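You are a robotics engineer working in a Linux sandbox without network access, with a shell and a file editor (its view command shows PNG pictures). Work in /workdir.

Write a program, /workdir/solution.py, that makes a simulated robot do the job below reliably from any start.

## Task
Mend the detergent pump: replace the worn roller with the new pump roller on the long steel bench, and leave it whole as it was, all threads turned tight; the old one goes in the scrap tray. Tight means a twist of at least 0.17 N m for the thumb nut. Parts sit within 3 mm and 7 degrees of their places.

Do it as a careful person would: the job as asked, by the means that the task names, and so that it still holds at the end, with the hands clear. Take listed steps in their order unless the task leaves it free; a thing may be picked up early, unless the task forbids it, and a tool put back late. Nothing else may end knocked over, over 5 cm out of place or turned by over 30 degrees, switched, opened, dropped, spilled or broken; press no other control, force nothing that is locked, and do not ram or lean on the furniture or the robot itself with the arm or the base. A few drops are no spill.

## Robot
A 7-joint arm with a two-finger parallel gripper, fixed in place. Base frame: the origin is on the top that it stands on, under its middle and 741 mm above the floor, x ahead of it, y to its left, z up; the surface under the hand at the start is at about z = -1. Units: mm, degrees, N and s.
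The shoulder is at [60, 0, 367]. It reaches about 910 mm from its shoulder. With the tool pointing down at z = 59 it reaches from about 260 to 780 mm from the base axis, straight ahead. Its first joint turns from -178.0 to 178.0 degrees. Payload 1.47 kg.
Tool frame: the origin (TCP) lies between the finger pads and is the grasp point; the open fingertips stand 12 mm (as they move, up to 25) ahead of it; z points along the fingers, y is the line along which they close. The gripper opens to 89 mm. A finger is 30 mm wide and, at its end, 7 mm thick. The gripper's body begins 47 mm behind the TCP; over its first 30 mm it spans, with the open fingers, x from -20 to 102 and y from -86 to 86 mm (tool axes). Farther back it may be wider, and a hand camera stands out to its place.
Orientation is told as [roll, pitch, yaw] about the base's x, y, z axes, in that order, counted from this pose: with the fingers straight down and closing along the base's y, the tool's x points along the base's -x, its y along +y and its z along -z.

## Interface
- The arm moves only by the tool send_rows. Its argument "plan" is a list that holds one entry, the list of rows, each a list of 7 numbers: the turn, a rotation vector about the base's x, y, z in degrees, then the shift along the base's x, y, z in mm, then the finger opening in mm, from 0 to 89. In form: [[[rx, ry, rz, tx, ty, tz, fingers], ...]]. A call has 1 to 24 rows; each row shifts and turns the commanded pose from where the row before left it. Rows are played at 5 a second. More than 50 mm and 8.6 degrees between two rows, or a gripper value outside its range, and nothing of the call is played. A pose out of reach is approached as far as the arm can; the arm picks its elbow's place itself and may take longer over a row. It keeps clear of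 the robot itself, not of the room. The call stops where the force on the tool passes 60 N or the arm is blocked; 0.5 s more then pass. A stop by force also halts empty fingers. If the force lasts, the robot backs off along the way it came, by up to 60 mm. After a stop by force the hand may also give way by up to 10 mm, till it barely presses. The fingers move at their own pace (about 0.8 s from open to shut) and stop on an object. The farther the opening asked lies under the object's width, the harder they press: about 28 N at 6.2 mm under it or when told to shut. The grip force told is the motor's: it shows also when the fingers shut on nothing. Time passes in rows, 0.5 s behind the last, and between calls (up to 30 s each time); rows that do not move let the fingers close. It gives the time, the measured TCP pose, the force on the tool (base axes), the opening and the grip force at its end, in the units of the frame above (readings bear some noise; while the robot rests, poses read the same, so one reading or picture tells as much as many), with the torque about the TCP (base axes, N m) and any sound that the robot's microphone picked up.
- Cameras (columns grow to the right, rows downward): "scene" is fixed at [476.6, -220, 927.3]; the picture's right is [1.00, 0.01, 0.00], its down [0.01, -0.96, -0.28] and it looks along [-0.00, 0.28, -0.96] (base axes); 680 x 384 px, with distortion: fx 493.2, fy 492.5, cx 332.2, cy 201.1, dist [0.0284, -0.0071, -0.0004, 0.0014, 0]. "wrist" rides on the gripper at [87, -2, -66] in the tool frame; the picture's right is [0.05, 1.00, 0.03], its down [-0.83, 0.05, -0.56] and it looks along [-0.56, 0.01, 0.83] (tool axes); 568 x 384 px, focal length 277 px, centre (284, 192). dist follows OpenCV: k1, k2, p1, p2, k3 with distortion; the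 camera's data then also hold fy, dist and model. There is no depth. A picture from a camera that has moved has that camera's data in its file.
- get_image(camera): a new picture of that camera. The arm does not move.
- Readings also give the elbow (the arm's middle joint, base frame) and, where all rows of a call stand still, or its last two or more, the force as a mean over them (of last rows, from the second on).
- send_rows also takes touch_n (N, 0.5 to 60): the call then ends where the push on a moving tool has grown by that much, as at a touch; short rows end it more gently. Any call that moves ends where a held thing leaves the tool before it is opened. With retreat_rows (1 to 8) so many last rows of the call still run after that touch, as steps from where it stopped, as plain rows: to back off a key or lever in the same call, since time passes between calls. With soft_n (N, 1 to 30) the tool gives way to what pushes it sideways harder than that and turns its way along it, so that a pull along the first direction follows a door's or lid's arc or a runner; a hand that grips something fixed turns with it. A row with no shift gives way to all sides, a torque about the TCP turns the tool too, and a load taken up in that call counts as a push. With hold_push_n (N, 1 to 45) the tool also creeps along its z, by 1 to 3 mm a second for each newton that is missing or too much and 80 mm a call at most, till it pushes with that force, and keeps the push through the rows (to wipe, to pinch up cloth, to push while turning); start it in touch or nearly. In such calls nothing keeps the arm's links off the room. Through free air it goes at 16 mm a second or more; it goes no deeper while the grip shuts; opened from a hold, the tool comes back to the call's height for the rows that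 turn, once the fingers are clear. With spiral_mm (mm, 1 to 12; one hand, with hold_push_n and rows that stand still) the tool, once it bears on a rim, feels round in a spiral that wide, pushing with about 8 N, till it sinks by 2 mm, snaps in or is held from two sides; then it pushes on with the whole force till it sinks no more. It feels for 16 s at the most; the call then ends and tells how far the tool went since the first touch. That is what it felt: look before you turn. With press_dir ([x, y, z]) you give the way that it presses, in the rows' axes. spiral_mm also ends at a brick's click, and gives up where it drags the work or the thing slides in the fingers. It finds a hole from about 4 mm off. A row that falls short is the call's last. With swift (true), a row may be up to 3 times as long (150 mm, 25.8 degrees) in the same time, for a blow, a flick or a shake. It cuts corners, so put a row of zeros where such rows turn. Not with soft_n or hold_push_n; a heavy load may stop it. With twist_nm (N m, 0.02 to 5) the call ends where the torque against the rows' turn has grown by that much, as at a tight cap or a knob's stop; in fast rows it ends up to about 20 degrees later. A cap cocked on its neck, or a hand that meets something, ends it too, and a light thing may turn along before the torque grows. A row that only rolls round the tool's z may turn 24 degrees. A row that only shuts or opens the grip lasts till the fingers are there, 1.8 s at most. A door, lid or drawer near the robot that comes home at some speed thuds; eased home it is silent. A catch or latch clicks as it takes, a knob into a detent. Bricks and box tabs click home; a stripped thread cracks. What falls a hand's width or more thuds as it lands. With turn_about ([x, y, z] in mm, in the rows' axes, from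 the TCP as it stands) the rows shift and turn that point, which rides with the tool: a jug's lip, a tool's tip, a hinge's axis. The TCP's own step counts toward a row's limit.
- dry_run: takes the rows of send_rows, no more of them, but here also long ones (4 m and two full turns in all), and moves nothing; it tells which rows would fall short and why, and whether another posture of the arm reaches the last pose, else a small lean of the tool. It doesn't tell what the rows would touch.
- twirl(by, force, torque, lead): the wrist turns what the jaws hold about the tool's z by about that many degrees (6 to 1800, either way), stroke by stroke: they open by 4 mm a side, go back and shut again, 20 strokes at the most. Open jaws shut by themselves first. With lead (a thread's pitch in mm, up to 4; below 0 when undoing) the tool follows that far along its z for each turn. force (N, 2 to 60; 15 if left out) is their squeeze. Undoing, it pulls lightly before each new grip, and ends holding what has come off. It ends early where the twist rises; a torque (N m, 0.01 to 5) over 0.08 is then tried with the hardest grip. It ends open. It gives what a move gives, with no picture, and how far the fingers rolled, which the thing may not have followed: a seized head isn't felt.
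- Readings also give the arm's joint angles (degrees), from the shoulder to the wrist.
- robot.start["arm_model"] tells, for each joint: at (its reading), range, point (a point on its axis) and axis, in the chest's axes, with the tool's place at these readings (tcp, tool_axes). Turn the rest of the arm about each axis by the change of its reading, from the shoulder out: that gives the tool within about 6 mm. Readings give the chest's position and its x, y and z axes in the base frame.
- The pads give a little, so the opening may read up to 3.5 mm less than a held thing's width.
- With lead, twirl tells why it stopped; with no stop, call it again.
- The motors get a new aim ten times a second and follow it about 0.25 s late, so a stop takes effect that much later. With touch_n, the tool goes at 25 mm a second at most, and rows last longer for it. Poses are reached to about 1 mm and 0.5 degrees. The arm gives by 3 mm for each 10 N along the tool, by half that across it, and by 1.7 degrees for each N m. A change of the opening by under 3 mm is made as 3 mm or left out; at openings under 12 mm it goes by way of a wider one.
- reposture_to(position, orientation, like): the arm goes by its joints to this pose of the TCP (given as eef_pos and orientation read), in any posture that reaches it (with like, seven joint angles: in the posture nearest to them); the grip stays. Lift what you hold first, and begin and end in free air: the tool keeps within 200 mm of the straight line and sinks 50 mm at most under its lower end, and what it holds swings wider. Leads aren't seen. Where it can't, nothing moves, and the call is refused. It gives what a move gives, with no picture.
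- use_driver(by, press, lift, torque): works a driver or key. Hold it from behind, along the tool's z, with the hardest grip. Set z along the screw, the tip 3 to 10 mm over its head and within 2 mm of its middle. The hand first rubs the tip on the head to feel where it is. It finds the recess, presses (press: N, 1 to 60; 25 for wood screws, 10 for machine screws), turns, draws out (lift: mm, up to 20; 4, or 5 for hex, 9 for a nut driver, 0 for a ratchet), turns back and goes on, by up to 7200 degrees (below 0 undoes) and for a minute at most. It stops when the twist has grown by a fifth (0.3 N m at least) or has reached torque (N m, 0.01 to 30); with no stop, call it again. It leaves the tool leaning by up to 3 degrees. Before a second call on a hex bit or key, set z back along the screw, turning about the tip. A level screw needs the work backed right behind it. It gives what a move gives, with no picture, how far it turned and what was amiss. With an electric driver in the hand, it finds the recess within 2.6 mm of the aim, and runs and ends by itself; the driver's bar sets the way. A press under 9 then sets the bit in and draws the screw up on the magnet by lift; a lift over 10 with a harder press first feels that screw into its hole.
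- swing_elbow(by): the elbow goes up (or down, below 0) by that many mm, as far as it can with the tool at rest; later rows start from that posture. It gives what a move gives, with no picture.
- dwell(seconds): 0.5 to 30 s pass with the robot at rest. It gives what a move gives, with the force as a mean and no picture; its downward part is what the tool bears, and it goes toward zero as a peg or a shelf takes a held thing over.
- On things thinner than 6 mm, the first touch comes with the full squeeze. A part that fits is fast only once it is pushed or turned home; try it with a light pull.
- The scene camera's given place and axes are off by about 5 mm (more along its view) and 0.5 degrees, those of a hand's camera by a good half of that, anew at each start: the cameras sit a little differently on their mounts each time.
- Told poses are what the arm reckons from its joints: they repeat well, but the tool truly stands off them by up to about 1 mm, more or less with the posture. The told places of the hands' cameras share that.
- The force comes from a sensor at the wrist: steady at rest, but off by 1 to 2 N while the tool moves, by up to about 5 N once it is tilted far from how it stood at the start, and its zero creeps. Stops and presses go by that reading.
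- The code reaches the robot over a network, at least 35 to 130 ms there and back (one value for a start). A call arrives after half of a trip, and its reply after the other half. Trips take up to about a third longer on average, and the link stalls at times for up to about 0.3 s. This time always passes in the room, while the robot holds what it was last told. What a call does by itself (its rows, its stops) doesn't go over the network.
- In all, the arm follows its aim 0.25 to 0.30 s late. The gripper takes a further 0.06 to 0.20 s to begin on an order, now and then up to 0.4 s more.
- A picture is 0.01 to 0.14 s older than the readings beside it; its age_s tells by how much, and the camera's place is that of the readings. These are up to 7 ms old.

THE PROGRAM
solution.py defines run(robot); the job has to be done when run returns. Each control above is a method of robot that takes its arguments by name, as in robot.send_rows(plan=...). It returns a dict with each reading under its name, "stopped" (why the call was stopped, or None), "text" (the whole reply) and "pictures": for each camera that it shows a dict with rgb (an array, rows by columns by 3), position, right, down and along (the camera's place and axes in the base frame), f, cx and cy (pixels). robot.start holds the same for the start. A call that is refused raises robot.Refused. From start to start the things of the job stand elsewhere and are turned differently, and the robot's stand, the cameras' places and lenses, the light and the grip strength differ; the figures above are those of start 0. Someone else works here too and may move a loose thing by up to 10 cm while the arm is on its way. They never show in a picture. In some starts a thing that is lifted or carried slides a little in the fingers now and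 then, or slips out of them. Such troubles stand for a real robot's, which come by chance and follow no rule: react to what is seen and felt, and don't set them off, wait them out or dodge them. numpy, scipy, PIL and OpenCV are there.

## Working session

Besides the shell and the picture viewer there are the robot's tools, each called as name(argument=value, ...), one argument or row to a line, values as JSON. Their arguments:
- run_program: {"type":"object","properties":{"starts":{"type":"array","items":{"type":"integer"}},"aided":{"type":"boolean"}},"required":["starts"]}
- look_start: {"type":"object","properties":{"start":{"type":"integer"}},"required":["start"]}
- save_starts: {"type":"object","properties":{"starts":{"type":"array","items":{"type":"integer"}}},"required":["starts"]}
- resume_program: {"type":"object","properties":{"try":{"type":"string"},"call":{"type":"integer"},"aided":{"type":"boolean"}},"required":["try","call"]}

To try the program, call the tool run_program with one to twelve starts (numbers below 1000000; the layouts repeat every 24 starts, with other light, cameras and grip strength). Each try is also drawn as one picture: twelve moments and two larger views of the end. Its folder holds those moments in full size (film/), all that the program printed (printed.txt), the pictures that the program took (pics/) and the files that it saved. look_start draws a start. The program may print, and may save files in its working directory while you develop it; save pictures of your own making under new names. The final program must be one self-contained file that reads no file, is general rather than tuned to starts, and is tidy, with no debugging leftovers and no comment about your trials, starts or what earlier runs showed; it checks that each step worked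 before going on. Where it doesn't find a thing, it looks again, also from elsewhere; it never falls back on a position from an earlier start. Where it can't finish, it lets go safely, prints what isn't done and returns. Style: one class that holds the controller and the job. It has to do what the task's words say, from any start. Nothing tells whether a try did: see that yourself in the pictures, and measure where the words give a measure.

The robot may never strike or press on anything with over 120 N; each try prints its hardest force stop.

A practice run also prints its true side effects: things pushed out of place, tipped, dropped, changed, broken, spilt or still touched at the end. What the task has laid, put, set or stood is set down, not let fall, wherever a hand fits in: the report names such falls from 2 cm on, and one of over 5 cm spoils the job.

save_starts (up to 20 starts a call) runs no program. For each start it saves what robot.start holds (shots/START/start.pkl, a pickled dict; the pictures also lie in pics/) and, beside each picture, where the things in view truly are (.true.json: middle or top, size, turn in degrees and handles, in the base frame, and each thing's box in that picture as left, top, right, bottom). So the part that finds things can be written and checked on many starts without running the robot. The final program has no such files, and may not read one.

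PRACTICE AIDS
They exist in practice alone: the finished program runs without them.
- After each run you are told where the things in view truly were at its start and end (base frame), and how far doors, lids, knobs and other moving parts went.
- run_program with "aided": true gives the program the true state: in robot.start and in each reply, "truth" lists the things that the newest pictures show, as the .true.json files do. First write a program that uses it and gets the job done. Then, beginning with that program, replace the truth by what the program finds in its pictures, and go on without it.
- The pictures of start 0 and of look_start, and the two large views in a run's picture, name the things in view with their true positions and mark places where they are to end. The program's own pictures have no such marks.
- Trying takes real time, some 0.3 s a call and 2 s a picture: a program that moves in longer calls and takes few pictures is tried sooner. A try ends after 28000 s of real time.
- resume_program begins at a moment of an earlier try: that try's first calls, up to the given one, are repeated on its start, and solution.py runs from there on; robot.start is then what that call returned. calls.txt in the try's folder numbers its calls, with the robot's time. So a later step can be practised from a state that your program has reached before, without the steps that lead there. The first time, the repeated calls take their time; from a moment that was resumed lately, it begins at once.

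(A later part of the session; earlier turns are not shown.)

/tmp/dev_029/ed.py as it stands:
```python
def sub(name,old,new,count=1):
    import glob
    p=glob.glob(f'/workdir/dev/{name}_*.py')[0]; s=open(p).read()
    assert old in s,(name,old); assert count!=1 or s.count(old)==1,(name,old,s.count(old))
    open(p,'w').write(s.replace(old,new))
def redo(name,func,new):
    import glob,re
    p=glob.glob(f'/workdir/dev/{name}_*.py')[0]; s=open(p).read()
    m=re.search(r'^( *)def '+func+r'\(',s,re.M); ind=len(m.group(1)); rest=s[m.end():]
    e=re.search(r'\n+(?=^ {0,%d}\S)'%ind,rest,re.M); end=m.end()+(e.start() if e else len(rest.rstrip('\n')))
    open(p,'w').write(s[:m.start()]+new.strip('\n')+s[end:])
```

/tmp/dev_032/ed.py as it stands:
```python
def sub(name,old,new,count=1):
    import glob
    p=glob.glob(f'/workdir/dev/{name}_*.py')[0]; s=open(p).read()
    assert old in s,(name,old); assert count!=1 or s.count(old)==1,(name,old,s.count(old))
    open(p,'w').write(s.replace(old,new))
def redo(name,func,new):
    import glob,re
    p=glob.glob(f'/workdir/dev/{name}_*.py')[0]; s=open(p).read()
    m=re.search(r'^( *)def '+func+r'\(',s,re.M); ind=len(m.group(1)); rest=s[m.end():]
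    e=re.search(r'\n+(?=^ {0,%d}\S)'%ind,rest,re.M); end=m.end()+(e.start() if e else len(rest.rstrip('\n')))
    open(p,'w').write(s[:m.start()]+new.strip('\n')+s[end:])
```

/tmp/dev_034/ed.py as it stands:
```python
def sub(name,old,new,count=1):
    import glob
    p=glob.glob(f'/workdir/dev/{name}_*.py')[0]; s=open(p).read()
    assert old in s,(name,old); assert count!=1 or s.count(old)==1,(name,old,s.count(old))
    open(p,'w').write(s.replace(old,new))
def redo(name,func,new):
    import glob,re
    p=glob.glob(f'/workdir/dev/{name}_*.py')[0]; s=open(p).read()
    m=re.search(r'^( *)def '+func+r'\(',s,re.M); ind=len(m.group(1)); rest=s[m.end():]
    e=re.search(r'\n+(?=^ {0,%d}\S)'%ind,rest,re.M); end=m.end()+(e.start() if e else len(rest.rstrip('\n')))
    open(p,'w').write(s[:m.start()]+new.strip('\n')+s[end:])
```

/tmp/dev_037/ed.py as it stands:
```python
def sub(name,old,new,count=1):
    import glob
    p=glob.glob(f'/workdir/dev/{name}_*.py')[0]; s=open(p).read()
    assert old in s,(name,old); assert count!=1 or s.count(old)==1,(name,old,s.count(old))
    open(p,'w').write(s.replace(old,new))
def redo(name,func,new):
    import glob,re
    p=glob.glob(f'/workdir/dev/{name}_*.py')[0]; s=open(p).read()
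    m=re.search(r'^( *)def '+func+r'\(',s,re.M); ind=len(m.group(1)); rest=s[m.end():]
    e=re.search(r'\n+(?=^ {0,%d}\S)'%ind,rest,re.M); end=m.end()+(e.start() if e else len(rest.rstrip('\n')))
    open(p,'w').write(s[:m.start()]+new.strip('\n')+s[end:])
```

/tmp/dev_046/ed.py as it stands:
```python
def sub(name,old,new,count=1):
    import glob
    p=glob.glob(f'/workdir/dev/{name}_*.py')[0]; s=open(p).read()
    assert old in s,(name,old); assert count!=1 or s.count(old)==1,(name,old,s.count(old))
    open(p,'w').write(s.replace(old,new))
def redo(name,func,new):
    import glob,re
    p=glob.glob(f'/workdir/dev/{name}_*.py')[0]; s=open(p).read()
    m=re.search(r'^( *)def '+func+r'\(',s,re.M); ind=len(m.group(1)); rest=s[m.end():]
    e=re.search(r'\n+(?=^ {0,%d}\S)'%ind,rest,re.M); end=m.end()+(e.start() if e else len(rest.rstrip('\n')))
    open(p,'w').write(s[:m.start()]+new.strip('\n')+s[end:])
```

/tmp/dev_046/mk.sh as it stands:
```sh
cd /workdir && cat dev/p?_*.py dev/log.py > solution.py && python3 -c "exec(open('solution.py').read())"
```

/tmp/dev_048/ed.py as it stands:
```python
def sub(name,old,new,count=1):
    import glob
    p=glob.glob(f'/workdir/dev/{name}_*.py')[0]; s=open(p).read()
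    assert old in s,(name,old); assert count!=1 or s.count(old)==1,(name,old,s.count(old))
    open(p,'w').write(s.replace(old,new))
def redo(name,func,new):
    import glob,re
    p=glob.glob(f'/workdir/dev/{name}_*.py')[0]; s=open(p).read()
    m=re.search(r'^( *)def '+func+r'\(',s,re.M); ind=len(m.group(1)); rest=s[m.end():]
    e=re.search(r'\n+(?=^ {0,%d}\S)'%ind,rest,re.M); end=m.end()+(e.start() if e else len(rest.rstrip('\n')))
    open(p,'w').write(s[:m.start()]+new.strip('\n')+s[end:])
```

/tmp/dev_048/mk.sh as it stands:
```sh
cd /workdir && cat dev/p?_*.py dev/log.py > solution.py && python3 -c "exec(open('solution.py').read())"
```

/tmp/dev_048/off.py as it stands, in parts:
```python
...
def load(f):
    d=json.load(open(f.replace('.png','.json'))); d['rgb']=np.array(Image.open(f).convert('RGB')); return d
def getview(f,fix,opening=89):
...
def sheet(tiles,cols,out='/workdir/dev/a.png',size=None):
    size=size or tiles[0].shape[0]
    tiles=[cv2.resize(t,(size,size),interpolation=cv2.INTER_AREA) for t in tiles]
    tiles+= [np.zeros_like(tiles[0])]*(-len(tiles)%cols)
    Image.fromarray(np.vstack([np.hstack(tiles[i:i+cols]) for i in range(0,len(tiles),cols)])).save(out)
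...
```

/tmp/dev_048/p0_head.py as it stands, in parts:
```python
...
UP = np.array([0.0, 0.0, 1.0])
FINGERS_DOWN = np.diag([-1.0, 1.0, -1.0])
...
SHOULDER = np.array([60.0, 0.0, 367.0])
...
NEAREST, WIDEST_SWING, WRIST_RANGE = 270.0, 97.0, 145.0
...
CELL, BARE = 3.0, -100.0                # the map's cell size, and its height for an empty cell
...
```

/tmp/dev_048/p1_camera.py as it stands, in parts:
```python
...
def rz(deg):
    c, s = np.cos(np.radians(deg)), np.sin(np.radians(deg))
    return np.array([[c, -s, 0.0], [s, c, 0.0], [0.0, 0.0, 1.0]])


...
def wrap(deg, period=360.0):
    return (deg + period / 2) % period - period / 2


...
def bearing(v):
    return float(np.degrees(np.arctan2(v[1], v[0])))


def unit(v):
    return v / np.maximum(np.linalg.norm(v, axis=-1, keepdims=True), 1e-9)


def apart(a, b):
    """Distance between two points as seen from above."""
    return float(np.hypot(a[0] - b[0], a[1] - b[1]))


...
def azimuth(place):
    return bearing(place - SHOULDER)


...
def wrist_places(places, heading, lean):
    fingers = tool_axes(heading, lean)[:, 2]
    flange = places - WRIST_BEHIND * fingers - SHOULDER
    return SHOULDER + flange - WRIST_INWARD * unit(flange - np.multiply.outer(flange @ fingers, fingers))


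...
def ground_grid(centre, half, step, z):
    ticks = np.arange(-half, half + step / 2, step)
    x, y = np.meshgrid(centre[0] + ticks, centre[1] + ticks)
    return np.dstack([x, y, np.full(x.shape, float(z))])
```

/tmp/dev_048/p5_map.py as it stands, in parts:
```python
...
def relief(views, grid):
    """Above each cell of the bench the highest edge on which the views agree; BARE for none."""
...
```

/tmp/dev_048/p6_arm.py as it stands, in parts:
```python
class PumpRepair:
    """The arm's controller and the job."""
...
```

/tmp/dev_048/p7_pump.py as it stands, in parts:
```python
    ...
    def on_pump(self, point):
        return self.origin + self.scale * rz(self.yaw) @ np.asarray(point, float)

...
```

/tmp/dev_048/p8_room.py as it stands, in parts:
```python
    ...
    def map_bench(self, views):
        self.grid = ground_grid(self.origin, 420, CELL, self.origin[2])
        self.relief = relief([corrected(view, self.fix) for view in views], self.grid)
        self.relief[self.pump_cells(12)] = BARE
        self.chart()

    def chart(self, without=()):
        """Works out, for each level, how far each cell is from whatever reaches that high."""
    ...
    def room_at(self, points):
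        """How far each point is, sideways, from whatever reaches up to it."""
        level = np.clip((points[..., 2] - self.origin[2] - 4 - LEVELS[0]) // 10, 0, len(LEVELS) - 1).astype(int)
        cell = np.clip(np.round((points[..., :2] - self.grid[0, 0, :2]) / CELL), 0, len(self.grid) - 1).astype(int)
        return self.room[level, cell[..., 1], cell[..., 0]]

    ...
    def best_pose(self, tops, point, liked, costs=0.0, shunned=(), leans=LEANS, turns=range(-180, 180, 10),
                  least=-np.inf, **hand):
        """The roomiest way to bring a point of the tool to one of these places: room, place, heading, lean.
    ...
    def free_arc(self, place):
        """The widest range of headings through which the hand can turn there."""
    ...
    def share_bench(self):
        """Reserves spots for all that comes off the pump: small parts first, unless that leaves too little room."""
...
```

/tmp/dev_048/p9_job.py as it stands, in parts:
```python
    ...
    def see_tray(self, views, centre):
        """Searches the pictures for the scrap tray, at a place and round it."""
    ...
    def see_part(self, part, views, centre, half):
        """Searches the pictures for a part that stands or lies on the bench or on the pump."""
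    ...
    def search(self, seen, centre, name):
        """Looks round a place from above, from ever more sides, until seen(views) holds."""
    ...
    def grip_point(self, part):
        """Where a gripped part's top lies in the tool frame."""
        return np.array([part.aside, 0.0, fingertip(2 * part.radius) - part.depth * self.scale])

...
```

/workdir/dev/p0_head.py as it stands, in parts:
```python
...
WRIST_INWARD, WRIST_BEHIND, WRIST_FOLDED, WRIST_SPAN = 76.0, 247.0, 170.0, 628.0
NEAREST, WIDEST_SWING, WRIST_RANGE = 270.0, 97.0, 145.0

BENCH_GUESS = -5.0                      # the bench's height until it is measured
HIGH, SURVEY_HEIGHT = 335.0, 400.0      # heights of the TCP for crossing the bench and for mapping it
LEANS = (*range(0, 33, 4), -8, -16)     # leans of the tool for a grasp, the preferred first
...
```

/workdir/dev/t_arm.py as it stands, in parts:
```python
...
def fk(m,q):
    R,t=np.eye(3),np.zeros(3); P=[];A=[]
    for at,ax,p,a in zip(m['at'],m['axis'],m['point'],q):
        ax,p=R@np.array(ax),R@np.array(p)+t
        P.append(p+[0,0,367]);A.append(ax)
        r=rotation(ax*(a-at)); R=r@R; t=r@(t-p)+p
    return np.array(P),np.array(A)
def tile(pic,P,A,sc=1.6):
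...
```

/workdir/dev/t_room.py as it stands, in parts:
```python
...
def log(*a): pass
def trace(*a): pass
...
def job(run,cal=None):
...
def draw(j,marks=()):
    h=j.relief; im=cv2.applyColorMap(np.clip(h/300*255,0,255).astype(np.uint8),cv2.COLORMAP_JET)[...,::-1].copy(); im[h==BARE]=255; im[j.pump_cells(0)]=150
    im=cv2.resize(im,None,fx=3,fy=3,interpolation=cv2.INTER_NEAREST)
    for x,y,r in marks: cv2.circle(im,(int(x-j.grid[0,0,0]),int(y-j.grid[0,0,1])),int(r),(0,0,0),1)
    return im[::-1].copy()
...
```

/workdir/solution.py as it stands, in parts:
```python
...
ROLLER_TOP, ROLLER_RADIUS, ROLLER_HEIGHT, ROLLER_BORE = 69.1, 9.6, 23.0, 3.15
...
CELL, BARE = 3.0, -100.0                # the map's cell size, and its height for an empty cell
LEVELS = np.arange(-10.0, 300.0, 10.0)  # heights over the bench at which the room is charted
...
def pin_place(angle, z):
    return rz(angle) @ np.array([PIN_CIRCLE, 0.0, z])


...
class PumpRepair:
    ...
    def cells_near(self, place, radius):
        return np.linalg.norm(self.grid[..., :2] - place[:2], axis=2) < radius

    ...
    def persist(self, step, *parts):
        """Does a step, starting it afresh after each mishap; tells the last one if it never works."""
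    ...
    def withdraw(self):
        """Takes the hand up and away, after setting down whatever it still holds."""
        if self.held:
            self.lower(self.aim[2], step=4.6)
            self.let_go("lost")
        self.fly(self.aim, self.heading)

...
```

View /workdir/dev/a.png

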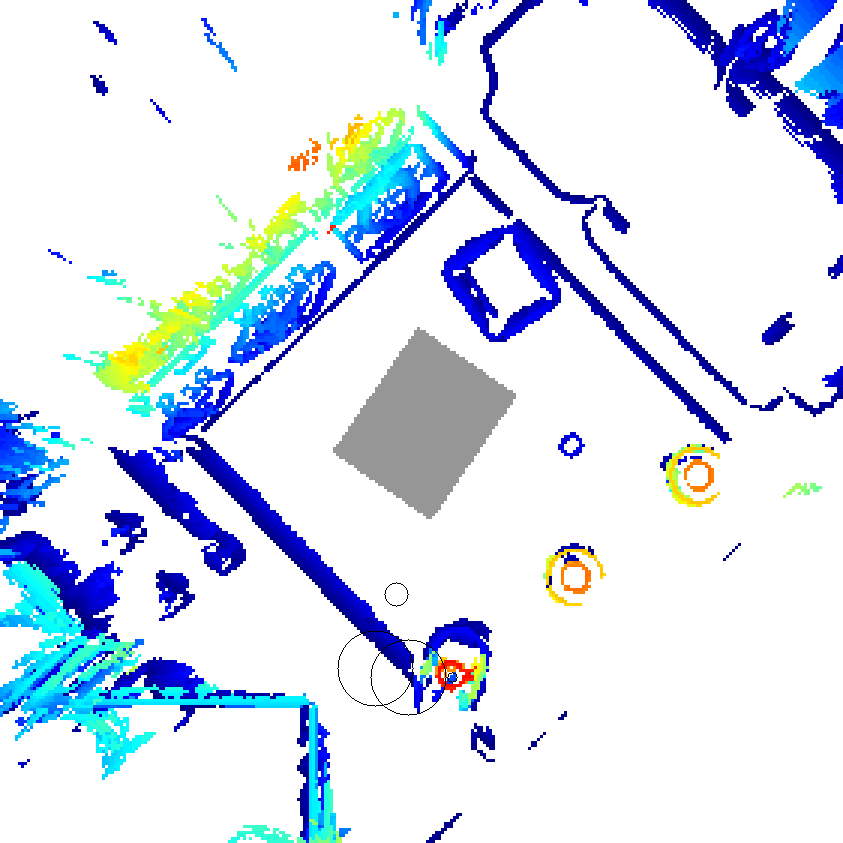

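```bash
cd /workdir && grep -l "blocked" runs/*/trace.txt; grep -h "blocked" runs/*/trace.txt | sed 's/.*j \[/[/' | head -20; ls runs/*/log.txt | wc -l; grep -l "^closed" runs/0[3-4]*/log.txt | sed 's/.*start//; s/\/.*//' | sort -n | uniq | wc -l; sed -n 55,80p dev/p8_room.py; grep -n "def wrist_places" -A8 dev/p1*; nproc
```

```text
runs/033_start44/trace.txt
[31, 50, -22, 121, -90, -56, 17] stopped in row 23: the arm was blocked; the commanded pose is now the 
MISHAP locate a move was stopped in row 23: the arm was blocked; the commanded pose is now the measured one [407.3, 276.9, 70.6] 23.9 @636
144
30
            taken[0, 0] = True
            self.room.append(CELL * (ndimage.distance_transform_edt(~taken) - ndimage.distance_transform_edt(taken)))
        self.room = np.minimum.accumulate(np.array(self.room)[::-1])[::-1]
        self.heights = heights

    def room_at(self, points):
        """How far each point is, sideways, from whatever reaches up to it."""
        level = np.clip((points[..., 2] - self.origin[2] - 4 - LEVELS[0]) // 10, 0, len(LEVELS) - 1).astype(int)
        cell = np.clip(np.round((points[..., :2] - self.grid[0, 0, :2]) / CELL), 0, len(self.grid) - 1).astype(int)
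        return self.room[level, cell[..., 1], cell[..., 0]]

    def clearance(self, places, heading, lean=0.0, load=None, opening=None):
        """The room left round the hand, the wrist and a carried part, for each place of the TCP."""
        places, axes = np.atleast_2d(places), tool_axes(heading, lean)
        discs = hand_discs(opening or max(self.jaws, self.reading["opening"]))
        sag = np.interp(lean, (LEAN_BACK, min(LEANS), max(LEANS), LEAN_OUT), (0.4, 0.0, 0.0, 0.6))
        discs[:, :3] = discs[:, :3] @ axes.T - sag * np.outer(discs[:, 3], UP)
        load = self.held if load is None else load
        if load:
            yaw = heading + (self.twist if load is self.held else 0)
            foot = axes @ self.grip_point(load) - load.height * self.scale * UP
            discs = np.vstack([discs, [(*(foot + rz(yaw) @ [x, y, 0]), r) for x, y, r in load.discs]])
        inward = unit((SHOULDER - places) * [1, 1, 0])[:, None]
        wrist = (wrist_places(places, heading, lean) - places)[:, None] + inward * [[-6], [84]] - np.outer([52, 17], UP)
        points = places[:, None] + np.concatenate([np.tile(discs[:, :3], (len(places), 1, 1)), wrist], 1)
        return np.min(self.room_at(points) - [*discs[:, 3], 58, 58], 1)
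51:def wrist_places(places, heading, lean):
52-    fingers = tool_axes(heading, lean)[:, 2]
53-    flange = places - WRIST_BEHIND * fingers - SHOULDER
54-    return SHOULDER + flange - WRIST_INWARD * unit(flange - np.multiply.outer(flange @ fingers, fingers))
55-
56-
57-def reaches(places, heading, lean, stretch=1.0):
58-    """Whether the arm can come down to these poses, neither overstretched nor folded against itself."""
59-    wrist = wrist_places(places, heading, lean) - SHOULDER
2
```

```bash
cd /workdir && cat > dev/t_swiv.py <<'E'
exec(open('/workdir/dev/off.py').read())
exec(open('/workdir/dev/t_arm.py').read().split("def tile")[0].split("import pickle")[1])
import pickle; m=pickle.load(open('/workdir/shots/0/start.pkl','rb'))['arm_model']
out=[]
for f in sorted(glob.glob('/workdir/runs/0[2-4]*/trace.txt')):
    last=None
    for l in open(f):
        g=re.search(r'> (\[[^\]]*\]).* o (\[[^\]]*\]).* j (\[[^\]]*\])',l)
        if not g: continue
        p,o,q=[np.array(ast.literal_eval(t)) for t in g.groups()]
        if p[2]>75 or (last is not None and apart(p,last)<20): continue
        last=p
        ax=Rot.from_euler('xyz',o,degrees=True).as_matrix()@FINGERS_DOWN
        h,le=bearing(ax[:,1])+90,np.degrees(np.arcsin(ax[2,0]))
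        P,A=fk(m,q); w=wrist_places(p,h,le); inward=unit((SHOULDER-p)*[1,1,0]); right=np.cross(UP,inward)
        e=P[5]-w; t=P[5]-72*A[5]-w
        out.append((int(f.split('/')[-2][:3]),apart(p,SHOULDER),le,q[2],q[4],q[5],e@inward,e@right,e[2],t@inward,t@right,t[2]))
o=np.array(out); np.save('/tmp/swiv.npy',o); np.set_printoptions(precision=0,suppress=True,linewidth=160)
print(len(o))
for name,s in (('upright',np.abs(o[:,2])<3),('upright near',(np.abs(o[:,2])<3)&(o[:,1]<400)),('lean',np.abs(o[:,2])>=3)):
    s=s&(o[:,0]>=29); print(name,s.sum()); print(np.percentile(o[s],[0,2,10,50,90,98,100],axis=0))
E
python3 dev/t_swiv.py
```

```text
749
upright 155
[[  30.  273.   -1. -107.  -85.    0.  -34.  -47.   -7.  -92.    7.   -8.]
 [  30.  285.   -0.  -38.  -33.    5.  -13.  -33.   -5.  -36.   30.   -6.]
 [  30.  350.   -0.  -20.  -21.   11.   -6.  -22.   -3.  -21.   47.   -4.]
 [  33.  487.    0.    2.   -2.   27.   -1.    1.    0.   -2.   73.    0.]
 [  35.  610.    0.   16.   25.   43.    1.   19.    3.   18.   89.    3.]
 [  49.  685.    2.   20.   42.   55.    3.   30.    4.   25.   97.    4.]
 [  49.  696.    2.   23.   60.   59.    8.   66.    5.   31.  108.    6.]]
upright near 30
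[[  30.  273.   -0. -107.  -85.    0.  -34.  -30.   -3.  -92.   35.   -3.]
 [  30.  274.   -0.  -55.  -55.    2.  -19.  -22.   -3.  -60.   45.   -3.]
 [  30.  285.   -0.   -9.  -33.    5.   -7.  -14.   -2.  -36.   57.   -2.]
 [  33.  346.    0.    5.  -12.   10.   -2.   11.   -0.  -12.   82.    0.]
 [  34.  391.    0.   15.   14.   14.   -0.   30.    1.   13.   95.    1.]
 [  49.  394.    0.   21.   26.   34.    1.   45.    2.   19.  102.    3.]
 [  49.  394.    0.   22.   34.   58.    2.   66.    3.   24.  108.    3.]]
lean 152
[[  30.  256.  -25. -125. -134.  -79.  -95.  -99.  -50. -159.  -57.  -81.]
 [  32.  281.  -25.  -50.  -84.  -60.  -71.  -66.  -36. -123.  -38.  -73.]
 [  32.  359.  -25.  -35.  -35.  -46.  -27.  -36.  -22.  -36.    1.  -48.]
 [  33.  505.   32.    6.    4.   25.   -3.   -2.    1.    8.   54.   -7.]
 [  35.  679.   45.   52.   45.   53.    6.   47.   20.   32.  108.   27.]
 [  35.  720.   45.   66.   72.   70.   10.   85.   35.   37.  140.   54.]
 [  35.  792.   47.  139.  104.   88.   12.  100.   65.   43.  150.   93.]]
```

```bash
cd /workdir && cat dev/t_cal.py; ls dev/t_*; cat dev/t_tray2.py 2>/dev/null | head -40; ls /tmp/*.pkl dev/*.pkl 2>/dev/null
```

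```text
exec(open('/workdir/dev/off.py').read())
def log(*a): print(*[np.round(x,3).tolist() if isinstance(x,(np.ndarray,float)) else x for x in a])
def trace(*a): pass
def log_truth(*a): pass
exec(''.join(open(f).read() for f in sorted(glob.glob('/workdir/dev/p[6-9]_*.py'))))
class R: start=dict(eef_pos=[0,0,0],orientation=[0,0,0],opening=89)
run=sys.argv[1]
fs=sorted(glob.glob(f'/workdir/runs/{run}/pics/*_wrist.png'),key=lambda f:int(f.split('/')[-1].split('_')[0]))[1:15]
vs=[getview(f,np.zeros(6)) for f in fs]
j=PumpRepair(R); j.fly=lambda *a:None; j.look=lambda:vs[0]; j.aim=vs[0]['tcp']
print(j.spot_pump(vs[0]['tcp']), j.origin,j.yaw,j.scale)
def tiles(vs):
    return [overlay(corrected(v,j.fix),[placed(m,corrected(v,j.fix),j.origin,rz(j.yaw),j.scale) for m in j.pump_models()],3,160) for v in vs]
t=tiles([vs[0]]+vs[1::2])
try: j.calibrate(vs[1::2],(6,4,2))
except Exception as e: print(e)
sheet(t,4)
dev/t_arm.py
dev/t_cal.py
dev/t_cal2.py
dev/t_col.py
dev/t_col2.py
dev/t_col3.py
dev/t_ext.py
dev/t_find.py
dev/t_geo.py
dev/t_geo2.py
dev/t_map.py
dev/t_mod.py
dev/t_nut.py
dev/t_room.py
dev/t_scene.py
dev/t_swiv.py
dev/t_tray.py
dev/t_tray2.py
dev/t_tray3.py
dev/t_tray4.py
dev/t_tray5.py
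exec(open('/workdir/dev/t_tray.py').read().split("if __name__")[0])
import pickle,os
def truth(run):
    n=int(run.split('start')[1])%24
    x=[x for x in json.load(open(f'shots/{96000+n}/pics/000_scene.true.json'))['things'] if x['name']=='scrap tray'][0]
    return np.array(x['top']),x['yaw']
def prep(run):
    try: j,fs,far=setup(run)
    except Exception as e: return None
    t,yaw=truth(run); place=within_reach(t+200*UP); near=[]
    for f in fs[19:]:
        d=json.load(open(f.replace('.png','.json')))
        if abs(d['position'][2]-place[2]-66)<5 and abs(apart(d['position'],place)-87)<12: near.append(f)
    return dict(run=run,fix=j.fix,origin=j.origin,yaw=j.yaw,scale=j.scale,far=fs[2:15],near=near[:2],tray=t,tyaw=yaw)
if __name__=='__main__':
    from multiprocessing import Pool
    runs={}
    for r in sorted(os.listdir('runs')):
        if int(r[:3]) in (26,27,28,30,31,35,37,45,46,47): runs[r.split('_')[1]]=r
    with Pool(2) as p: out=[o for o in p.map(prep,list(runs.values()),1) if o]
    pickle.dump(out,open('dev/trays.pkl','wb')); print(len(runs),len(out),sum(len(o['near']) for o in out))
/tmp/world_026_start36.pkl
/tmp/world_026_start4.pkl
/tmp/world_026_start40.pkl
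/tmp/world_026_start41.pkl
/tmp/world_026_start42.pkl
/tmp/world_026_start43.pkl
/tmp/world_026_start44.pkl
/tmp/world_026_start45.pkl
/tmp/world_026_start46.pkl
/tmp/world_026_start47.pkl
/tmp/world_026_start48.pkl
/tmp/world_026_start49.pkl
/tmp/world_027_start44.pkl
/tmp/world_027_start50.pkl
/tmp/world_027_start51.pkl
/tmp/world_027_start52.pkl
/tmp/world_027_start53.pkl
/tmp/world_027_start54.pkl
/tmp/world_027_start55.pkl
/tmp/world_027_start56.pkl
/tmp/world_027_start57.pkl
/tmp/world_027_start58.pkl
/tmp/world_027_start59.pkl
/tmp/world_027_start61.pkl
/tmp/world_028_start60.pkl
/tmp/world_032_start24012.pkl
/tmp/world_032_start66.pkl
/tmp/world_032_start69.pkl
/tmp/world_033_start44.pkl
/tmp/world_033_start52.pkl
/tmp/world_033_start53.pkl
/tmp/world_033_start69.pkl
/tmp/world_034_start44.pkl
/tmp/world_034_start57.pkl
/tmp/world_034_start66.pkl
/tmp/world_034_start69.pkl
/tmp/world_035_start36.pkl
/tmp/world_035_start43.pkl
/tmp/world_035_start51.pkl
dev/covers.pkl
dev/trays.pkl
```

```bash
cd /workdir && cat > dev/t_world.py <<'E'
exec(open('/workdir/dev/t_room.py').read().split("if __name__")[0])
import pickle
def make(o):
    j=PumpRepair(SimpleNamespace(start={'eef_pos':[400,0,300],'orientation':[0,0,180],'opening':36,'joint angles':[0]*7}))
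    j.origin,j.yaw,j.scale,j.fix=o['origin'],o['yaw'],o['scale'],o['fix']
    return j
def prep(o):
    j=make(o); vs=[getview(f,j.fix) for f in o['far']]
    j.map_bench(vs); j.see_tray(vs,j.origin); j.see_part(j.new,vs,j.origin,330)
    return dict(o,relief=j.relief.astype(np.float32),traypose=j.tray,new=j.new.top)
def world(o):
    j=make(o); j.grid=ground_grid(j.origin,420,CELL,j.origin[2]); j.relief=o['relief'].astype(float); j.tray=o['traypose']
    if o['new'] is not None: j.new.where,j.new.top='bench',o['new']
    j.chart(); return j
if __name__=='__main__':
    from multiprocessing import Pool
    with Pool(2) as p: out=p.map(prep,pickle.load(open('dev/trays.pkl','rb')),1)
    pickle.dump(out,open('dev/worlds.pkl','wb')); print(len(out),sum(o['new'] is None for o in out))
E
time python3 dev/t_world.py
cat > dev/t_plan.py <<'E'
exec(open('/workdir/dev/t_world.py').read().split("if __name__==")[0])
def plan(o):
    j=world(o); r={}
    rooms=[]; res=j.reserve
    def reserve(p): rooms.append(res(p)); return rooms[-1]
    j.reserve=reserve; j.share_bench()
    r['spots']=[int(x) for x in rooms[-4:]]
    r['arcs']=[int(np.diff(j.free_arc(j.on_pump(n.seat)+10*UP))[0]) for n in j.nuts]
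    for p in (*j.nuts,j.cover,j.retainer): p.where='bench'; p.top,p.yaw=p.spot; p.spot=None
    j.chart()
    tops=ground_grid(j.tray[0],7,7,j.tray[0][2]+23).reshape(-1,3)
    a=j.best_pose(tops,j.grip_point(j.worn),azimuth(tops[0]),opening=30,load=j.worn); r['tray']=int(a[0]),a[3]
    if j.new.top is not None:
        j.chart([j.new]); a=j.best_pose(j.new.top,j.grip_point(j.new),j.yaw,opening=30); r['new']=int(a[0]),int(wrap(a[2]-j.yaw)),a[3]
    return o['run'],r
if __name__=='__main__':
    from multiprocessing import Pool
    with Pool(2) as p: out=dict(p.map(plan,pickle.load(open('dev/worlds.pkl','rb')),1))
    pickle.dump(out,open(sys.argv[1],'wb'))
E
time python3 dev/t_plan.py /tmp/plan_old.pkl
```

```text
91 0
Still running in the background as job /tmp/bash_jobs.1000/692be20b8c40 (pid 16097).
real	8m37.015s
user	16m24.828s
sys	0m12.748s
```

```bash
cd /workdir && python3 - <<'E'
exec(open('/workdir/dev/ed.py').read())
sub('p1','''def reaches(places''','''def wrist_discs(places, heading, lean):
    """The underside of the wrist and the forearm for each place of the TCP, as the middles of level discs."""
    inward = unit((SHOULDER - places) * [1, 1, 0])
    frame = np.stack([inward, np.cross(UP, inward), np.broadcast_to(UP, inward.shape)], 1)
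    return wrist_places(places, heading, lean)[:, None] + np.array(WRIST_DISCS) @ frame


def reaches(places''')
sub('p0','''NEAREST, WIDEST_SWING, WRIST_RANGE = 270.0, 97.0, 145.0
''','''NEAREST, WIDEST_SWING, WRIST_RANGE = 270.0, 97.0, 145.0
# The forearm joins the wrist from the right. Discs (inward, right, up) cover both, with room for their sway.
WRIST_DISCS, WRIST_RADIUS = ((-6, -18, -52), (0, 46, -54), (84, 30, -17)), 58.0
''')
sub('p8','''        inward = unit((SHOULDER - places) * [1, 1, 0])[:, None]
        wrist = (wrist_places(places, heading, lean) - places)[:, None] + inward * [[-6], [84]] - np.outer([52, 17], UP)
        points = places[:, None] + np.concatenate([np.tile(discs[:, :3], (len(places), 1, 1)), wrist], 1)
        return np.min(self.room_at(points) - [*discs[:, 3], 58, 58], 1)
''','''        hand = self.room_at(places[:, None] + discs[:, :3]) - discs[:, 3]
        return np.minimum(hand.min(1), self.room_at(wrist_discs(places, heading, lean)).min(1) - WRIST_RADIUS)
''')
E
python3 dev/t_room.py
```

```text
(array([-100.,    0.,    5.,   10.,   15.,   20.,   25.,   30.,   35.,
         40.,   45.,   55.,   60.,   65.,   70.,   75.,   85.,   90.,
         95.,  105.,  120.,  125.,  130.,  135.,  150.,  155.,  160.,
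        165.,  175.,  180.,  185.,  190.,  200.,  205.,  220.,  225.,
        255.,  260.]), array([1172,   24,   47,   53,   49,   39,   33,   26,   53,    9,    7,
          4,    4,    1,    4,    6,    4,    7,    1,    3,    5,    4,
          4,    6,    6,   13,   22,    9,    3,    4,    8,    3,    1,
          3,   13,    3,   24,   31]))
[202.27039698 250.73105788 302.19078498] [-9.59753587e-01  2.80897476e-01 -2.59181671e-05] [189.3355868  256.06232619 302.4       ]
0 [-24, -27, -33, -24, -24, -24, -24, -24, -24, -24, -24, -24, -24, -24, -24, -24]
8 [-23, -27, -30, -9, -1, 0, 1, 2, -1, -8, -17, -28, -41, -52, -55, -51]
16 [-1, -28, -18, -2, -1, 0, 4, -1, 0, -11, -20, -20, -43, -55, -53, -36]
24 [-1, -17, -13, -5, -2, 0, 5, None, None, None, -37, -37, -41, -47, -29, -51]
32 [-1, -8, -15, -11, -5, -1, None, None, None, None, -49, -43, -52, -47, -25, -55]
[np.float64(55.46), 8]
```

```bash
cd /workdir && time python3 dev/t_plan.py /tmp/plan_new.pkl; python3 - <<'E'
import pickle
a,b=[pickle.load(open(f'/tmp/plan_{n}.pkl','rb')) for n in ('old','new')]
for k in sorted(a,key=lambda k:int(k.split('start')[1])%24):
    x,y=a[k],b[k]
    if x['new']!=y['new'] or x['tray']!=y['tray'] or x['arcs']!=y['arcs'] or min(y['spots'])<9 or y['new'][0]<4:
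        print(int(k.split('start')[1])%24,k,*[(n,x[n]) if x[n]==y[n] else (n,x[n],'->',y[n]) for n in ('spots','new')], x['tray']==y['tray'],x['arcs']==y['arcs'])
E
```

```text
0 026_start48 ('spots', [35, 35, 35, 33]) ('new', (2, 10, 0)) True True
0 037_start48000 ('spots', [35, 35, 35, 33]) ('new', (2, 0, 0), '->', (2, 0, -8)) True True
0 045_start96000 ('spots', [35, 35, 35, 33]) ('new', (2, 0, 0)) True True
0 045_start96024 ('spots', [35, 35, 35, 33]) ('new', (2, 0, 0)) True True
0 047_start72000 ('spots', [35, 35, 35, 33]) ('new', (2, 10, 0)) True True
2 027_start50 ('spots', [35, 26, 27, 12]) ('new', (2, -20, 8)) True True
2 037_start48002 ('spots', [31, 35, 31, 22]) ('new', (2, -20, 8)) True True
2 047_start72002 ('spots', [31, 26, 18, 18], '->', [31, 32, 27, 21]) ('new', (-5, -20, 0)) True True
3 046_start48003 ('spots', [35, 35, 18, 35]) ('new', (1, 40, 0), '->', (1, 40, -8)) True True
4 026_start4 ('spots', [23, 24, 16, 19], '->', [23, 15, 16, 10]) ('new', (-5, 20, 0)) True True
4 027_start52 ('spots', [22, 21, 16, 30], '->', [22, 16, 14, 25]) ('new', (-5, 20, 0)) True True
4 030_start76 ('spots', [22, 23, 16, 34], '->', [22, 16, 14, 25]) ('new', (-2, 70, 0)) True True
4 046_start48004 ('spots', [25, 24, 16, 21], '->', [23, 16, 12, 25]) ('new', (-5, 20, 0)) True True
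5 028_start53 ('spots', [34, 22, 33, 22], '->', [31, 8, 0, -1]) ('new', (-5, 30, -8)) True True
5 037_start48005 ('spots', [34, 22, 35, 22], '->', [34, 8, 5, 6]) ('new', (-3, 80, -8), '->', (-5, 30, -8)) True True
5 047_start72005 ('spots', [34, 22, 16, 32], '->', [25, 14, 10, 25]) ('new', (-3, -60, -8)) True True
6 027_start54 ('spots', [35, 35, 34, 35]) ('new', (-5, -10, 0)) True True
6 047_start72006 ('spots', [32, 35, 35, 35]) ('new', (-1, -10, 0)) True True
7 027_start55 ('spots', [34, 35, 35, 25]) ('new', (2, 20, 0)) True True
7 030_start79 ('spots', [34, 35, 32, 31]) ('new', (0, 10, 0)) True True
7 037_start48007 ('spots', [34, 35, 35, 21]) ('new', (2, 20, 0)) True True
7 045_start96007 ('spots', [35, 35, 29, 33]) ('new', (1, 20, 0)) True True
7 045_start96103 ('spots', [34, 35, 25, 35]) ('new', (1, 20, 0)) True True
7 047_start72007 ('spots', [34, 35, 25, 35], '->', [34, 35, 31, 35]) ('new', (2, 10, 0)) True True
9 027_start57 ('spots', [35, 35, 34, 32]) ('new', (-3, 90, 20)) True True
9 037_start48009 ('spots', [35, 33, 34, 35]) ('new', (-3, 90, 20)) True True
9 047_start72009 ('spots', [35, 35, 34, 35]) ('new', (-3, 80, 20)) True True
10 027_start58 ('spots', [35, 30, 24, 20]) ('new', (2, -30, 0)) True True
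10 047_start72010 ('spots', [35, 29, 24, 20], '->', [35, 29, 23, 20]) ('new', (-1, 20, 0)) True True
13 028_start61 ('spots', [35, 35, 18, 33], '->', [35, 35, 19, 23]) ('new', (-5, 0, 0)) True True
13 031_start24013 ('spots', [33, 33, 18, 34], '->', [33, 33, 19, 24]) ('new', (-3, 0, 0)) True True
13 046_start48013 ('spots', [34, 33, 18, 34], '->', [34, 33, 19, 25]) ('new', (-3, 0, 0)) True True
14 028_start62 ('spots', [20, 19, 19, 15], '->', [20, 16, 15, 17]) ('new', (-5, 0, 0)) True True
14 031_start24014 ('spots', [20, 19, 19, 13], '->', [20, 16, 13, 14]) ('new', (-3, -20, 0)) True True
14 046_start48014 ('spots', [21, 18, 18, 10], '->', [21, 15, 13, 17]) ('new', (-3, 70, 0)) True True
16 026_start40 ('spots', [35, 34, 33, 33]) ('new', (3, 20, 0)) True True
16 028_start64 ('spots', [34, 27, 34, 35]) ('new', (2, 20, 4)) True True
16 031_start24016 ('spots', [35, 34, 33, 33]) ('new', (2, 20, 4)) True True
16 045_start96064 ('spots', [34, 29, 34, 24]) ('new', (3, 160, 0)) True True
17 026_start41 ('spots', [7, 31, 15, 15], '->', [33, 15, 11, 11]) ('new', (13, 0, 0), '->', (2, -10, -8)) True True
17 028_start65 ('spots', [8, 32, 15, 9], '->', [34, 15, 11, 9]) ('new', (13, -30, 0), '->', (2, -10, -8)) True True
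17 031_start24017 ('spots', [6, 31, 13, 18], '->', [34, 22, 11, 9]) ('new', (10, -30, 0), '->', (2, -20, -8)) True True
17 045_start96065 ('spots', [33, 23, 19, 8], '->', [33, 25, 14, 12]) ('new', (16, 0, 0), '->', (2, -20, -8)) True True
17 046_start48017 ('spots', [33, 25, 17, 8], '->', [33, 15, 12, 12]) ('new', (15, 0, 0), '->', (2, -20, -8)) True True
18 026_start42 ('spots', [26, 21, 18, 12], '->', [21, 22, 11, 29]) ('new', (-5, 10, 0)) False True
18 028_start66 ('spots', [35, 26, 30, 33], '->', [35, 20, 30, 33]) ('new', (-5, 10, 0)) True True
18 031_start24018 ('spots', [17, 22, 22, 12], '->', [17, 22, 8, 18]) ('new', (-5, 10, 0)) False True
18 046_start48018 ('spots', [26, 20, 22, 12], '->', [20, 22, 12, 30]) ('new', (-5, 10, 0)) False True
21 026_start45 ('spots', [12, 25, 18, 24]) ('new', (-1, 20, 4)) True True
21 028_start69 ('spots', [26, 16, 16, 14], '->', [12, 16, 14, 26]) ('new', (0, 10, 4)) True True
21 031_start24021 ('spots', [25, 19, 18, 25]) ('new', (2, 10, 4)) True True
21 046_start48021 ('spots', [25, 14, 12, 31]) ('new', (-3, 0, 0)) True True
real	2m24.685s
user	4m40.698s
sys	0m1.515s
```

```bash
cd /workdir && python3 - <<'E'
exec(open('/workdir/dev/ed.py').read())
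sub('p8','''        return np.minimum(hand.min(1), self.room_at(wrist_discs(places, heading, lean)).min(1) - WRIST_RADIUS)
''','''        wrist = self.room_at(wrist_discs(places, heading, lean)) - WRIST_RADIUS
        return np.hstack([hand, np.maximum(wrist, 3 * wrist)]).min(1)
''')
sub('p8','''        """The room left round the hand, the wrist and a carried part, for each place of the TCP."""
''','''        """The room left round the hand, the wrist and a carried part, for each place of the TCP.

        Spare room at the wrist counts for more, as its discs already hold a margin.
        """
''')
E
cat > /tmp/v.py <<'E'
exec(open('/workdir/dev/t_world.py').read().split("if __name__==")[0])
W={o['run']:o for o in pickle.load(open('dev/worlds.pkl','rb'))}
tiles=[]
for r in ('028_start53','037_start48005','046_start48018','046_start48017'):
    j=world(W[r]); rooms=[]; res=j.reserve
    def reserve(p): rooms.append(res(p)); return rooms[-1]
    j.reserve=reserve; j.share_bench(); print(r,np.round(rooms))
    m=[]
    for p in (*j.nuts,j.cover,j.retainer):
        m+=[(*(p.spot[0]+rz(p.spot[1])@[x,y,0])[:2],q) for x,y,q in p.discs]
    m+=[(*j.new.top[:2],4),(60,0,60)]
    tiles.append(draw(j,m))
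sheet(tiles,2,size=700)
E
python3 /tmp/v.py
```

```text
028_start53 [34. 12. 18. 23.]
037_start48005 [34. 12. 16. 23.]
046_start48018 [20. 22. 13. 31.]
046_start48017 [33. 15. 15. 13.]
```

View /workdir/dev/a.png

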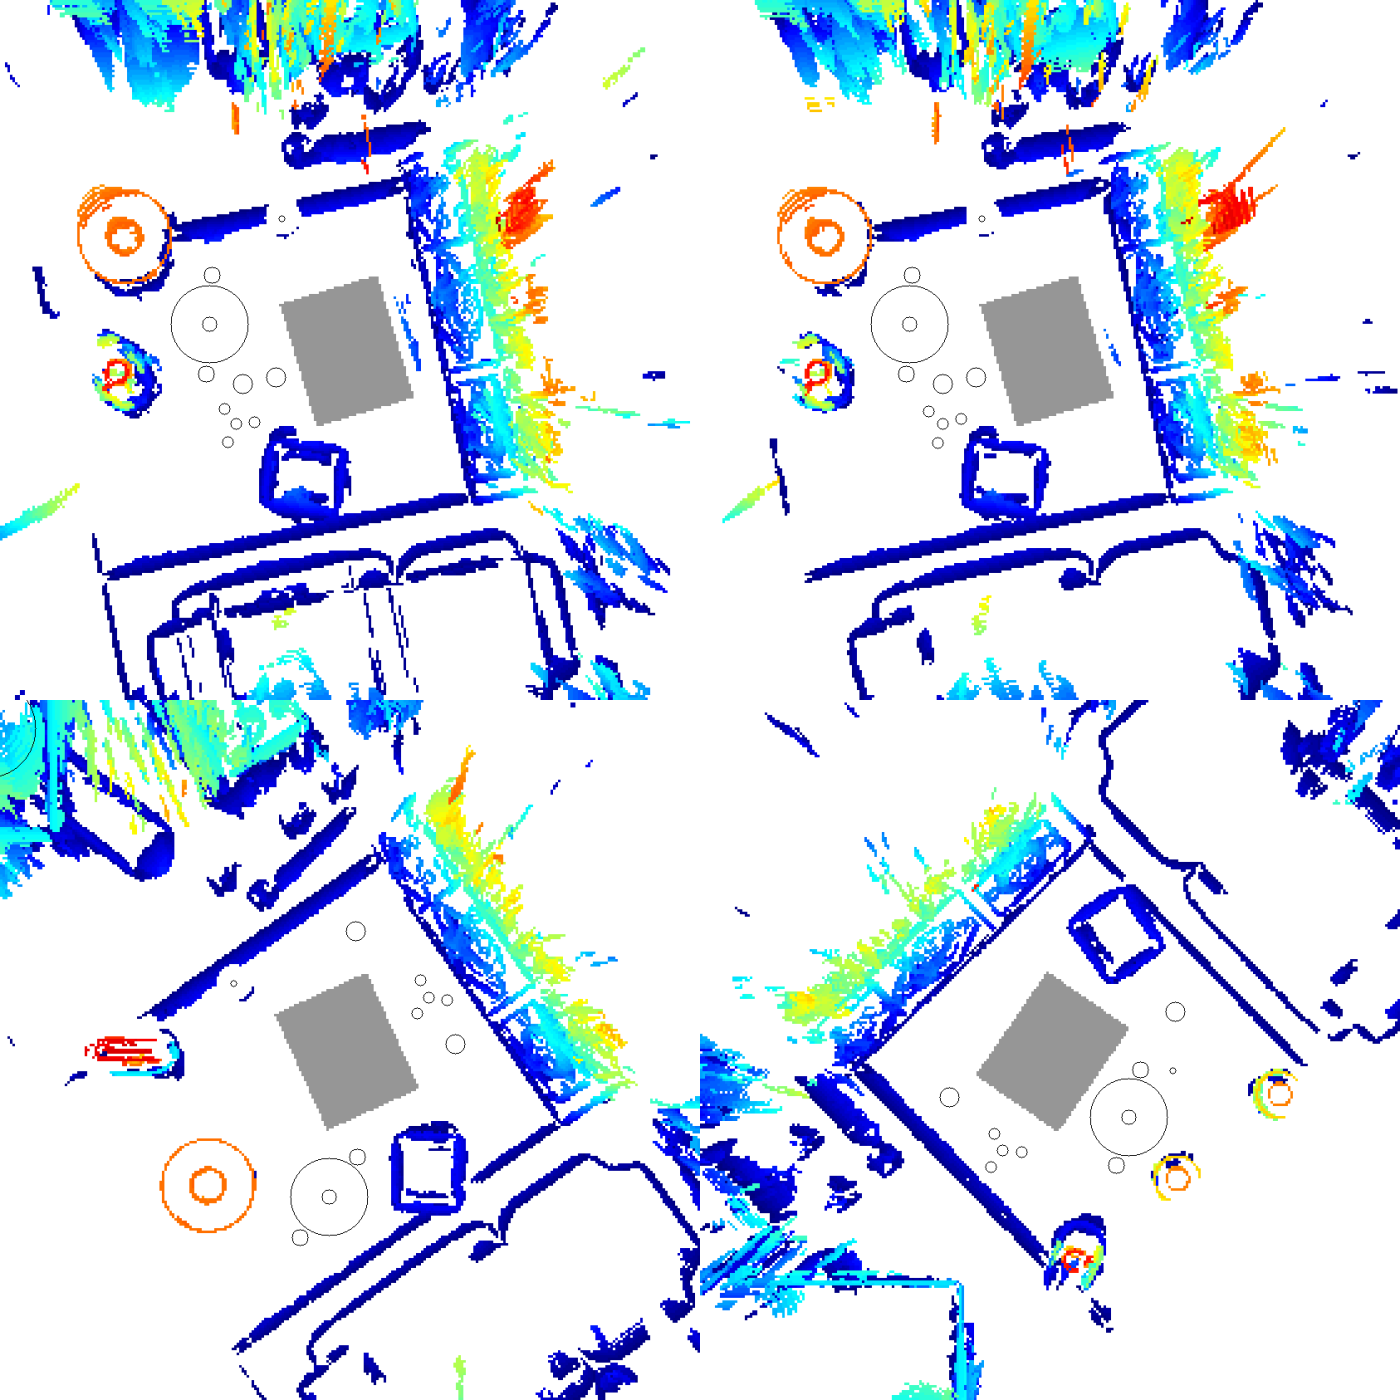

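```bash
cd /workdir && grep -n "def play" -A26 dev/p6_arm.py; cat dev/test_drop.py | head -70; sed -n 336,347p runs/048_start72017/calls.txt
```

```text
48:    def play(self, rows, **options):
49-        """Plays rows of (turn, shift, opening) and tells why they were stopped, if they were."""
50-        rows = np.array(rows, float)
51-        rows[:, :6] = np.diff(np.round(np.cumsum(rows[:, :6], 0), 1), axis=0, prepend=0)
52-        for part in np.array_split(rows, (len(rows) + 23) // 24):
53-            self.reading = self.robot.send_rows(plan=[part.tolist()], **options)
54-            self.jaws = float(part[-1, 6])
55-            travel = part[:, 3:6].sum(0)
56-            trace(self, part, options)
57-            if self.reading["stopped"] or "hold_push_n" in options:
58-                if "touch_n" in options and not part[:, :3].any():
59-                    self.aim = self.aim + unit(travel) * (unit(travel) @ (self.position - self.aim))
60-                else:
61-                    self.aim, self.aim_axes = self.position, self.axes
62-                return self.reading["stopped"]
63-            self.aim = self.aim + travel
64-            for turn in part[:, :3]:
65-                self.aim_axes = rotation(turn) @ self.aim_axes
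66-            if "touch_n" in options and np.linalg.norm(self.position - self.aim) > 12:
67-                self.aim, self.aim_axes = self.position, self.axes
68-                raise RuntimeError("the arm did not get where it should")
69-        return None
70-
71-    def rest(self, count=1, opening=None):
72-        return [[0, 0, 0, 0, 0, 0, self.jaws if opening is None else opening]] * count
73-
74-    def line(self, shift, step):


def where(j, part):
    t = things(j.robot.get_image(camera='scene')); trace(j, None, None)
    t = t + things(j.robot.get_image(camera='wrist')); trace(j, None, None)
    name = {'new roller': 'pump roller', 'cover': 'pump cover', 'retainer': 'roller retainer'}.get(part.name, part.name)
    out = set()
    for x in t:
        if x['name'] == name and x.get('centre'):
            p = rz(-j.yaw) @ (x['centre'] - j.origin)
            if name == 'pump roller' and any(apart(p, pin_place(a, 0)) < 6 and (part.seat is None or apart(p, part.seat) > 8) for a in PIN_ANGLES): continue
            out.add((tuple(int(v) for v in p), x.get('tilt'), round(wrap(x['yaw'] - j.yaw))))
    return sorted(out)


def run(robot):
    j = PumpRepair(robot)
    rng = np.random.default_rng(int(abs(robot.start['eef_pos'][0] * 10)))
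    j.survey()
    free = j.cover.spot[0][:2].copy()
    j.new.seat = pin_place(90, ROLLER_TOP)
    for part, count in ((j.nuts[0], 5), (j.new, 3)):
        if part.where == 'pump':
            j.persist(j.set_aside, part)
        home = part.top.copy()
        if part is j.new:
            home = np.append(free, home[2]); j.cover.spot = None
        for k in range(count):
            trouble = j.persist(j.take, part)
            if trouble:
                log('TAKE FAILED', trouble); j.persist(j.recover); break
            j.fly(home, azimuth(home))
            try:
                j.travel(*j.best_pose(home + np.outer(rng.uniform(90, 200, 3), UP), 0 * UP, rng.uniform(-180, 180), leans=[rng.uniform(25, 45)], least=8)[1:])
            except RuntimeError as e:
                log('TEST travel', str(e))
            j.note_release('lost')
            j.play(j.rest(8))
            j.go(lean=0.0)
            log('DROP', part.name, where(j, part))
            trouble = j.persist(j.locate, part)
            log('AFTER', trouble, part.where, where(j, part))
            if trouble:
                break
    j.withdraw()
336 535.3 s get_image
337 536.7 s send_rows
338 537.6 s send_rows
339 541.8 s send_rows
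340 543.0 s send_rows
341 545.2 s send_rows
342 546.4 s send_rows
343 547.3 s send_rows
344 547.4 s get_image
345 550.5 s send_rows
346 552.4 s send_rows
347 554.0 s send_rows
```

```bash
cd /workdir && python3 - <<'E'
exec(open('/workdir/dev/ed.py').read())
sub('p6','''            if self.reading["stopped"] or "hold_push_n" in options:
''','''            if "blocked" in str(self.reading["stopped"]):
                self.note_block()
                raise RuntimeError("the arm was blocked")
            if self.reading["stopped"] or "hold_push_n" in options:
''')
sub('p8','''    def clearance(self''','''    def note_block(self):
        """Maps the tall things near the wrist as larger than they looked, so that the next way keeps off them."""
        self.aim, self.aim_axes = self.position, self.axes
        if self.room is not None:
            near = self.cells_near(wrist_places(self.aim, self.heading, self.lean), 150)
            self.relief[near & (self.room_at(self.grid + 150 * UP) < 15)] = LEVELS[-2]
            self.chart()

    def clearance(self''')
E
cat > /tmp/mkres.py <<'E'
exec(open('/workdir/dev/t_room.py').read().split("if __name__")[0])
import base64,zlib
j=job('048_start72017','049_start72017')
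j.relief[j.cells_near(np.array([397,473]),22)]=BARE
blob=base64.b64encode(zlib.compress(j.relief.astype(np.int16).tobytes())).decode()
open('/workdir/dev/test_res.py','w').write(f'''

def run(robot):
    import base64, zlib
    j = PumpRepair(robot)
    j.origin, j.yaw, j.scale, j.fix = np.array({j.origin.tolist()}), {j.yaw}, {j.scale}, np.array({j.fix.tolist()})
    j.grid = ground_grid(j.origin, 420, CELL, j.origin[2])
    j.relief = np.frombuffer(zlib.decompress(base64.b64decode("{blob}")), np.int16).reshape(j.grid.shape[:2]).astype(float)
    j.tray = np.array({j.tray[0].tolist()}), {j.tray[1]}
    j.worn.seat = j.new.seat = pin_place(90, ROLLER_TOP); j.worn.where, j.new.where = 'tray', 'pump'
    for n, p in zip(j.nuts, ((400, 544), (191, 364))):
        n.where, n.top = 'bench', np.array([*p, 17.7])
    j.chart()
    log('RESULT', j.persist(j.take, j.nuts[1]))
    log('RESULT', j.persist(j.start_thread, j.nuts[1]))
    j.withdraw()
''')
E
python3 /tmp/mkres.py; sh dev/mk.sh; cat dev/test_res.py >> solution.py
```

```text
(no output)
```

resume_program(
  try="048_start72017",
  call=340,
)

```text
start 72017: the program ran to its end; ended at 654 s after 74 calls; force stops 0; side effects: none; picture: runs/051_start72017/film.png
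truly, at the start (base frame, mm): pump roller middle [245.0, 473.0, 56.0], turned 56.0 degrees; pump roller middle [268.0, 507.0, 56.0], turned 56.0 degrees; pump roller middle [397.0, 473.0, 9.0], turned -102.0 degrees; roller retainer middle [242.0, 500.0, 76.0], turned 56.0 degrees; pump cover middle [247.0, 496.0, 75.0], turned 56.0 degrees; thumb nut middle [212.0, 446.0, 103.0], turned 121.0 degrees; thumb nut middle [281.0, 547.0, 102.0], turned 56.0 degrees; worn roller middle [227.0, 510.0, 56.0], turned 56.0 degrees; scrap tray top [327.0, 634.0, 1.0], turned 35.0 degrees; pivot pin middle [-9.0, 418.0, 4.0], turned -46.0 degrees; draw lever middle [-60.0, 385.0, 29.0], turned 44.0 degrees; draw lever middle [-14.0, 322.0, 29.0], turned 31.0 degrees; leaflet middle [80.0, 672.0, 130.0], turned 44.0 degrees; detergent pump middle [255.0, 490.0, 48.0], turned 56.0 degrees; dish soap bottle middle [279.0, 242.0, 127.0], turned 69.0 degrees; ice cream tap middle [-191.0, 254.0, 64.0], turned 41.0 degrees
truly, at the end (base frame, mm): pump roller middle [245.0, 472.0, 56.0], turned 55.0 degrees; pump roller middle [268.0, 506.0, 56.0], turned 55.0 degrees; pump roller middle [228.0, 509.0, 56.0], turned -102.0 degrees; roller retainer middle [242.0, 499.0, 76.0], turned 55.0 degrees; pump cover middle [247.0, 496.0, 75.0], turned 56.0 degrees; thumb nut middle [212.0, 445.0, 109.0], turned -40.0 degrees; thumb nut middle [400.0, 544.0, 7.0], turned 136.0 degrees; worn roller middle [327.0, 635.0, 13.0], turned 47.0 degrees; scrap tray top [327.0, 634.0, 1.0], turned 35.0 degrees; carbon cartridge middle [401.0, 341.0, 110.0], turned -23.0 degrees; detergent pump middle [256.0, 490.0, 48.0], turned 56.0 degrees; dish soap bottle middle [285.0, 237.0, 127.0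], turned 65.0 degrees; leaflet middle [80.0, 672.0, 130.0], turned 44.0 degrees; pivot pin middle [-9.0, 418.0, 4.0], turned -46.0 degrees; sediment cartridge middle [524.0, 443.0, 110.0], turned -77.0 degrees; scrap tray middle [327.0, 634.0, 11.0], turned 35.0 degrees
truly, parts that move: pizza box left front ear turns from 90 (shut) to 0 (open) degrees: 0 at the start, 0 to 0 on the way, 0 at the end; pizza box left side turns from 90 (shut) to 0 (open) degrees: 0 at the start, 0 to 0 on the way, 0 at the end; pizza box left back ear turns from 90 (shut) to 0 (open) degrees: 0 at the start, 0 to 0 on the way, 0 at the end; pizza box left lid wing turns from 90 (shut) to 0 (open) degrees: 0 at the start, 0 to 0 on the way, 0 at the end; pizza box back wall turns from 90 (shut) to 0 (open) degrees: -0 at the start, -0 to -0 on the way, -0 at the end; pizza box lid turns from 90 (shut) to 0 (open) degrees: 0 at the start, 0 to 0 on the way, 0 at the end
```

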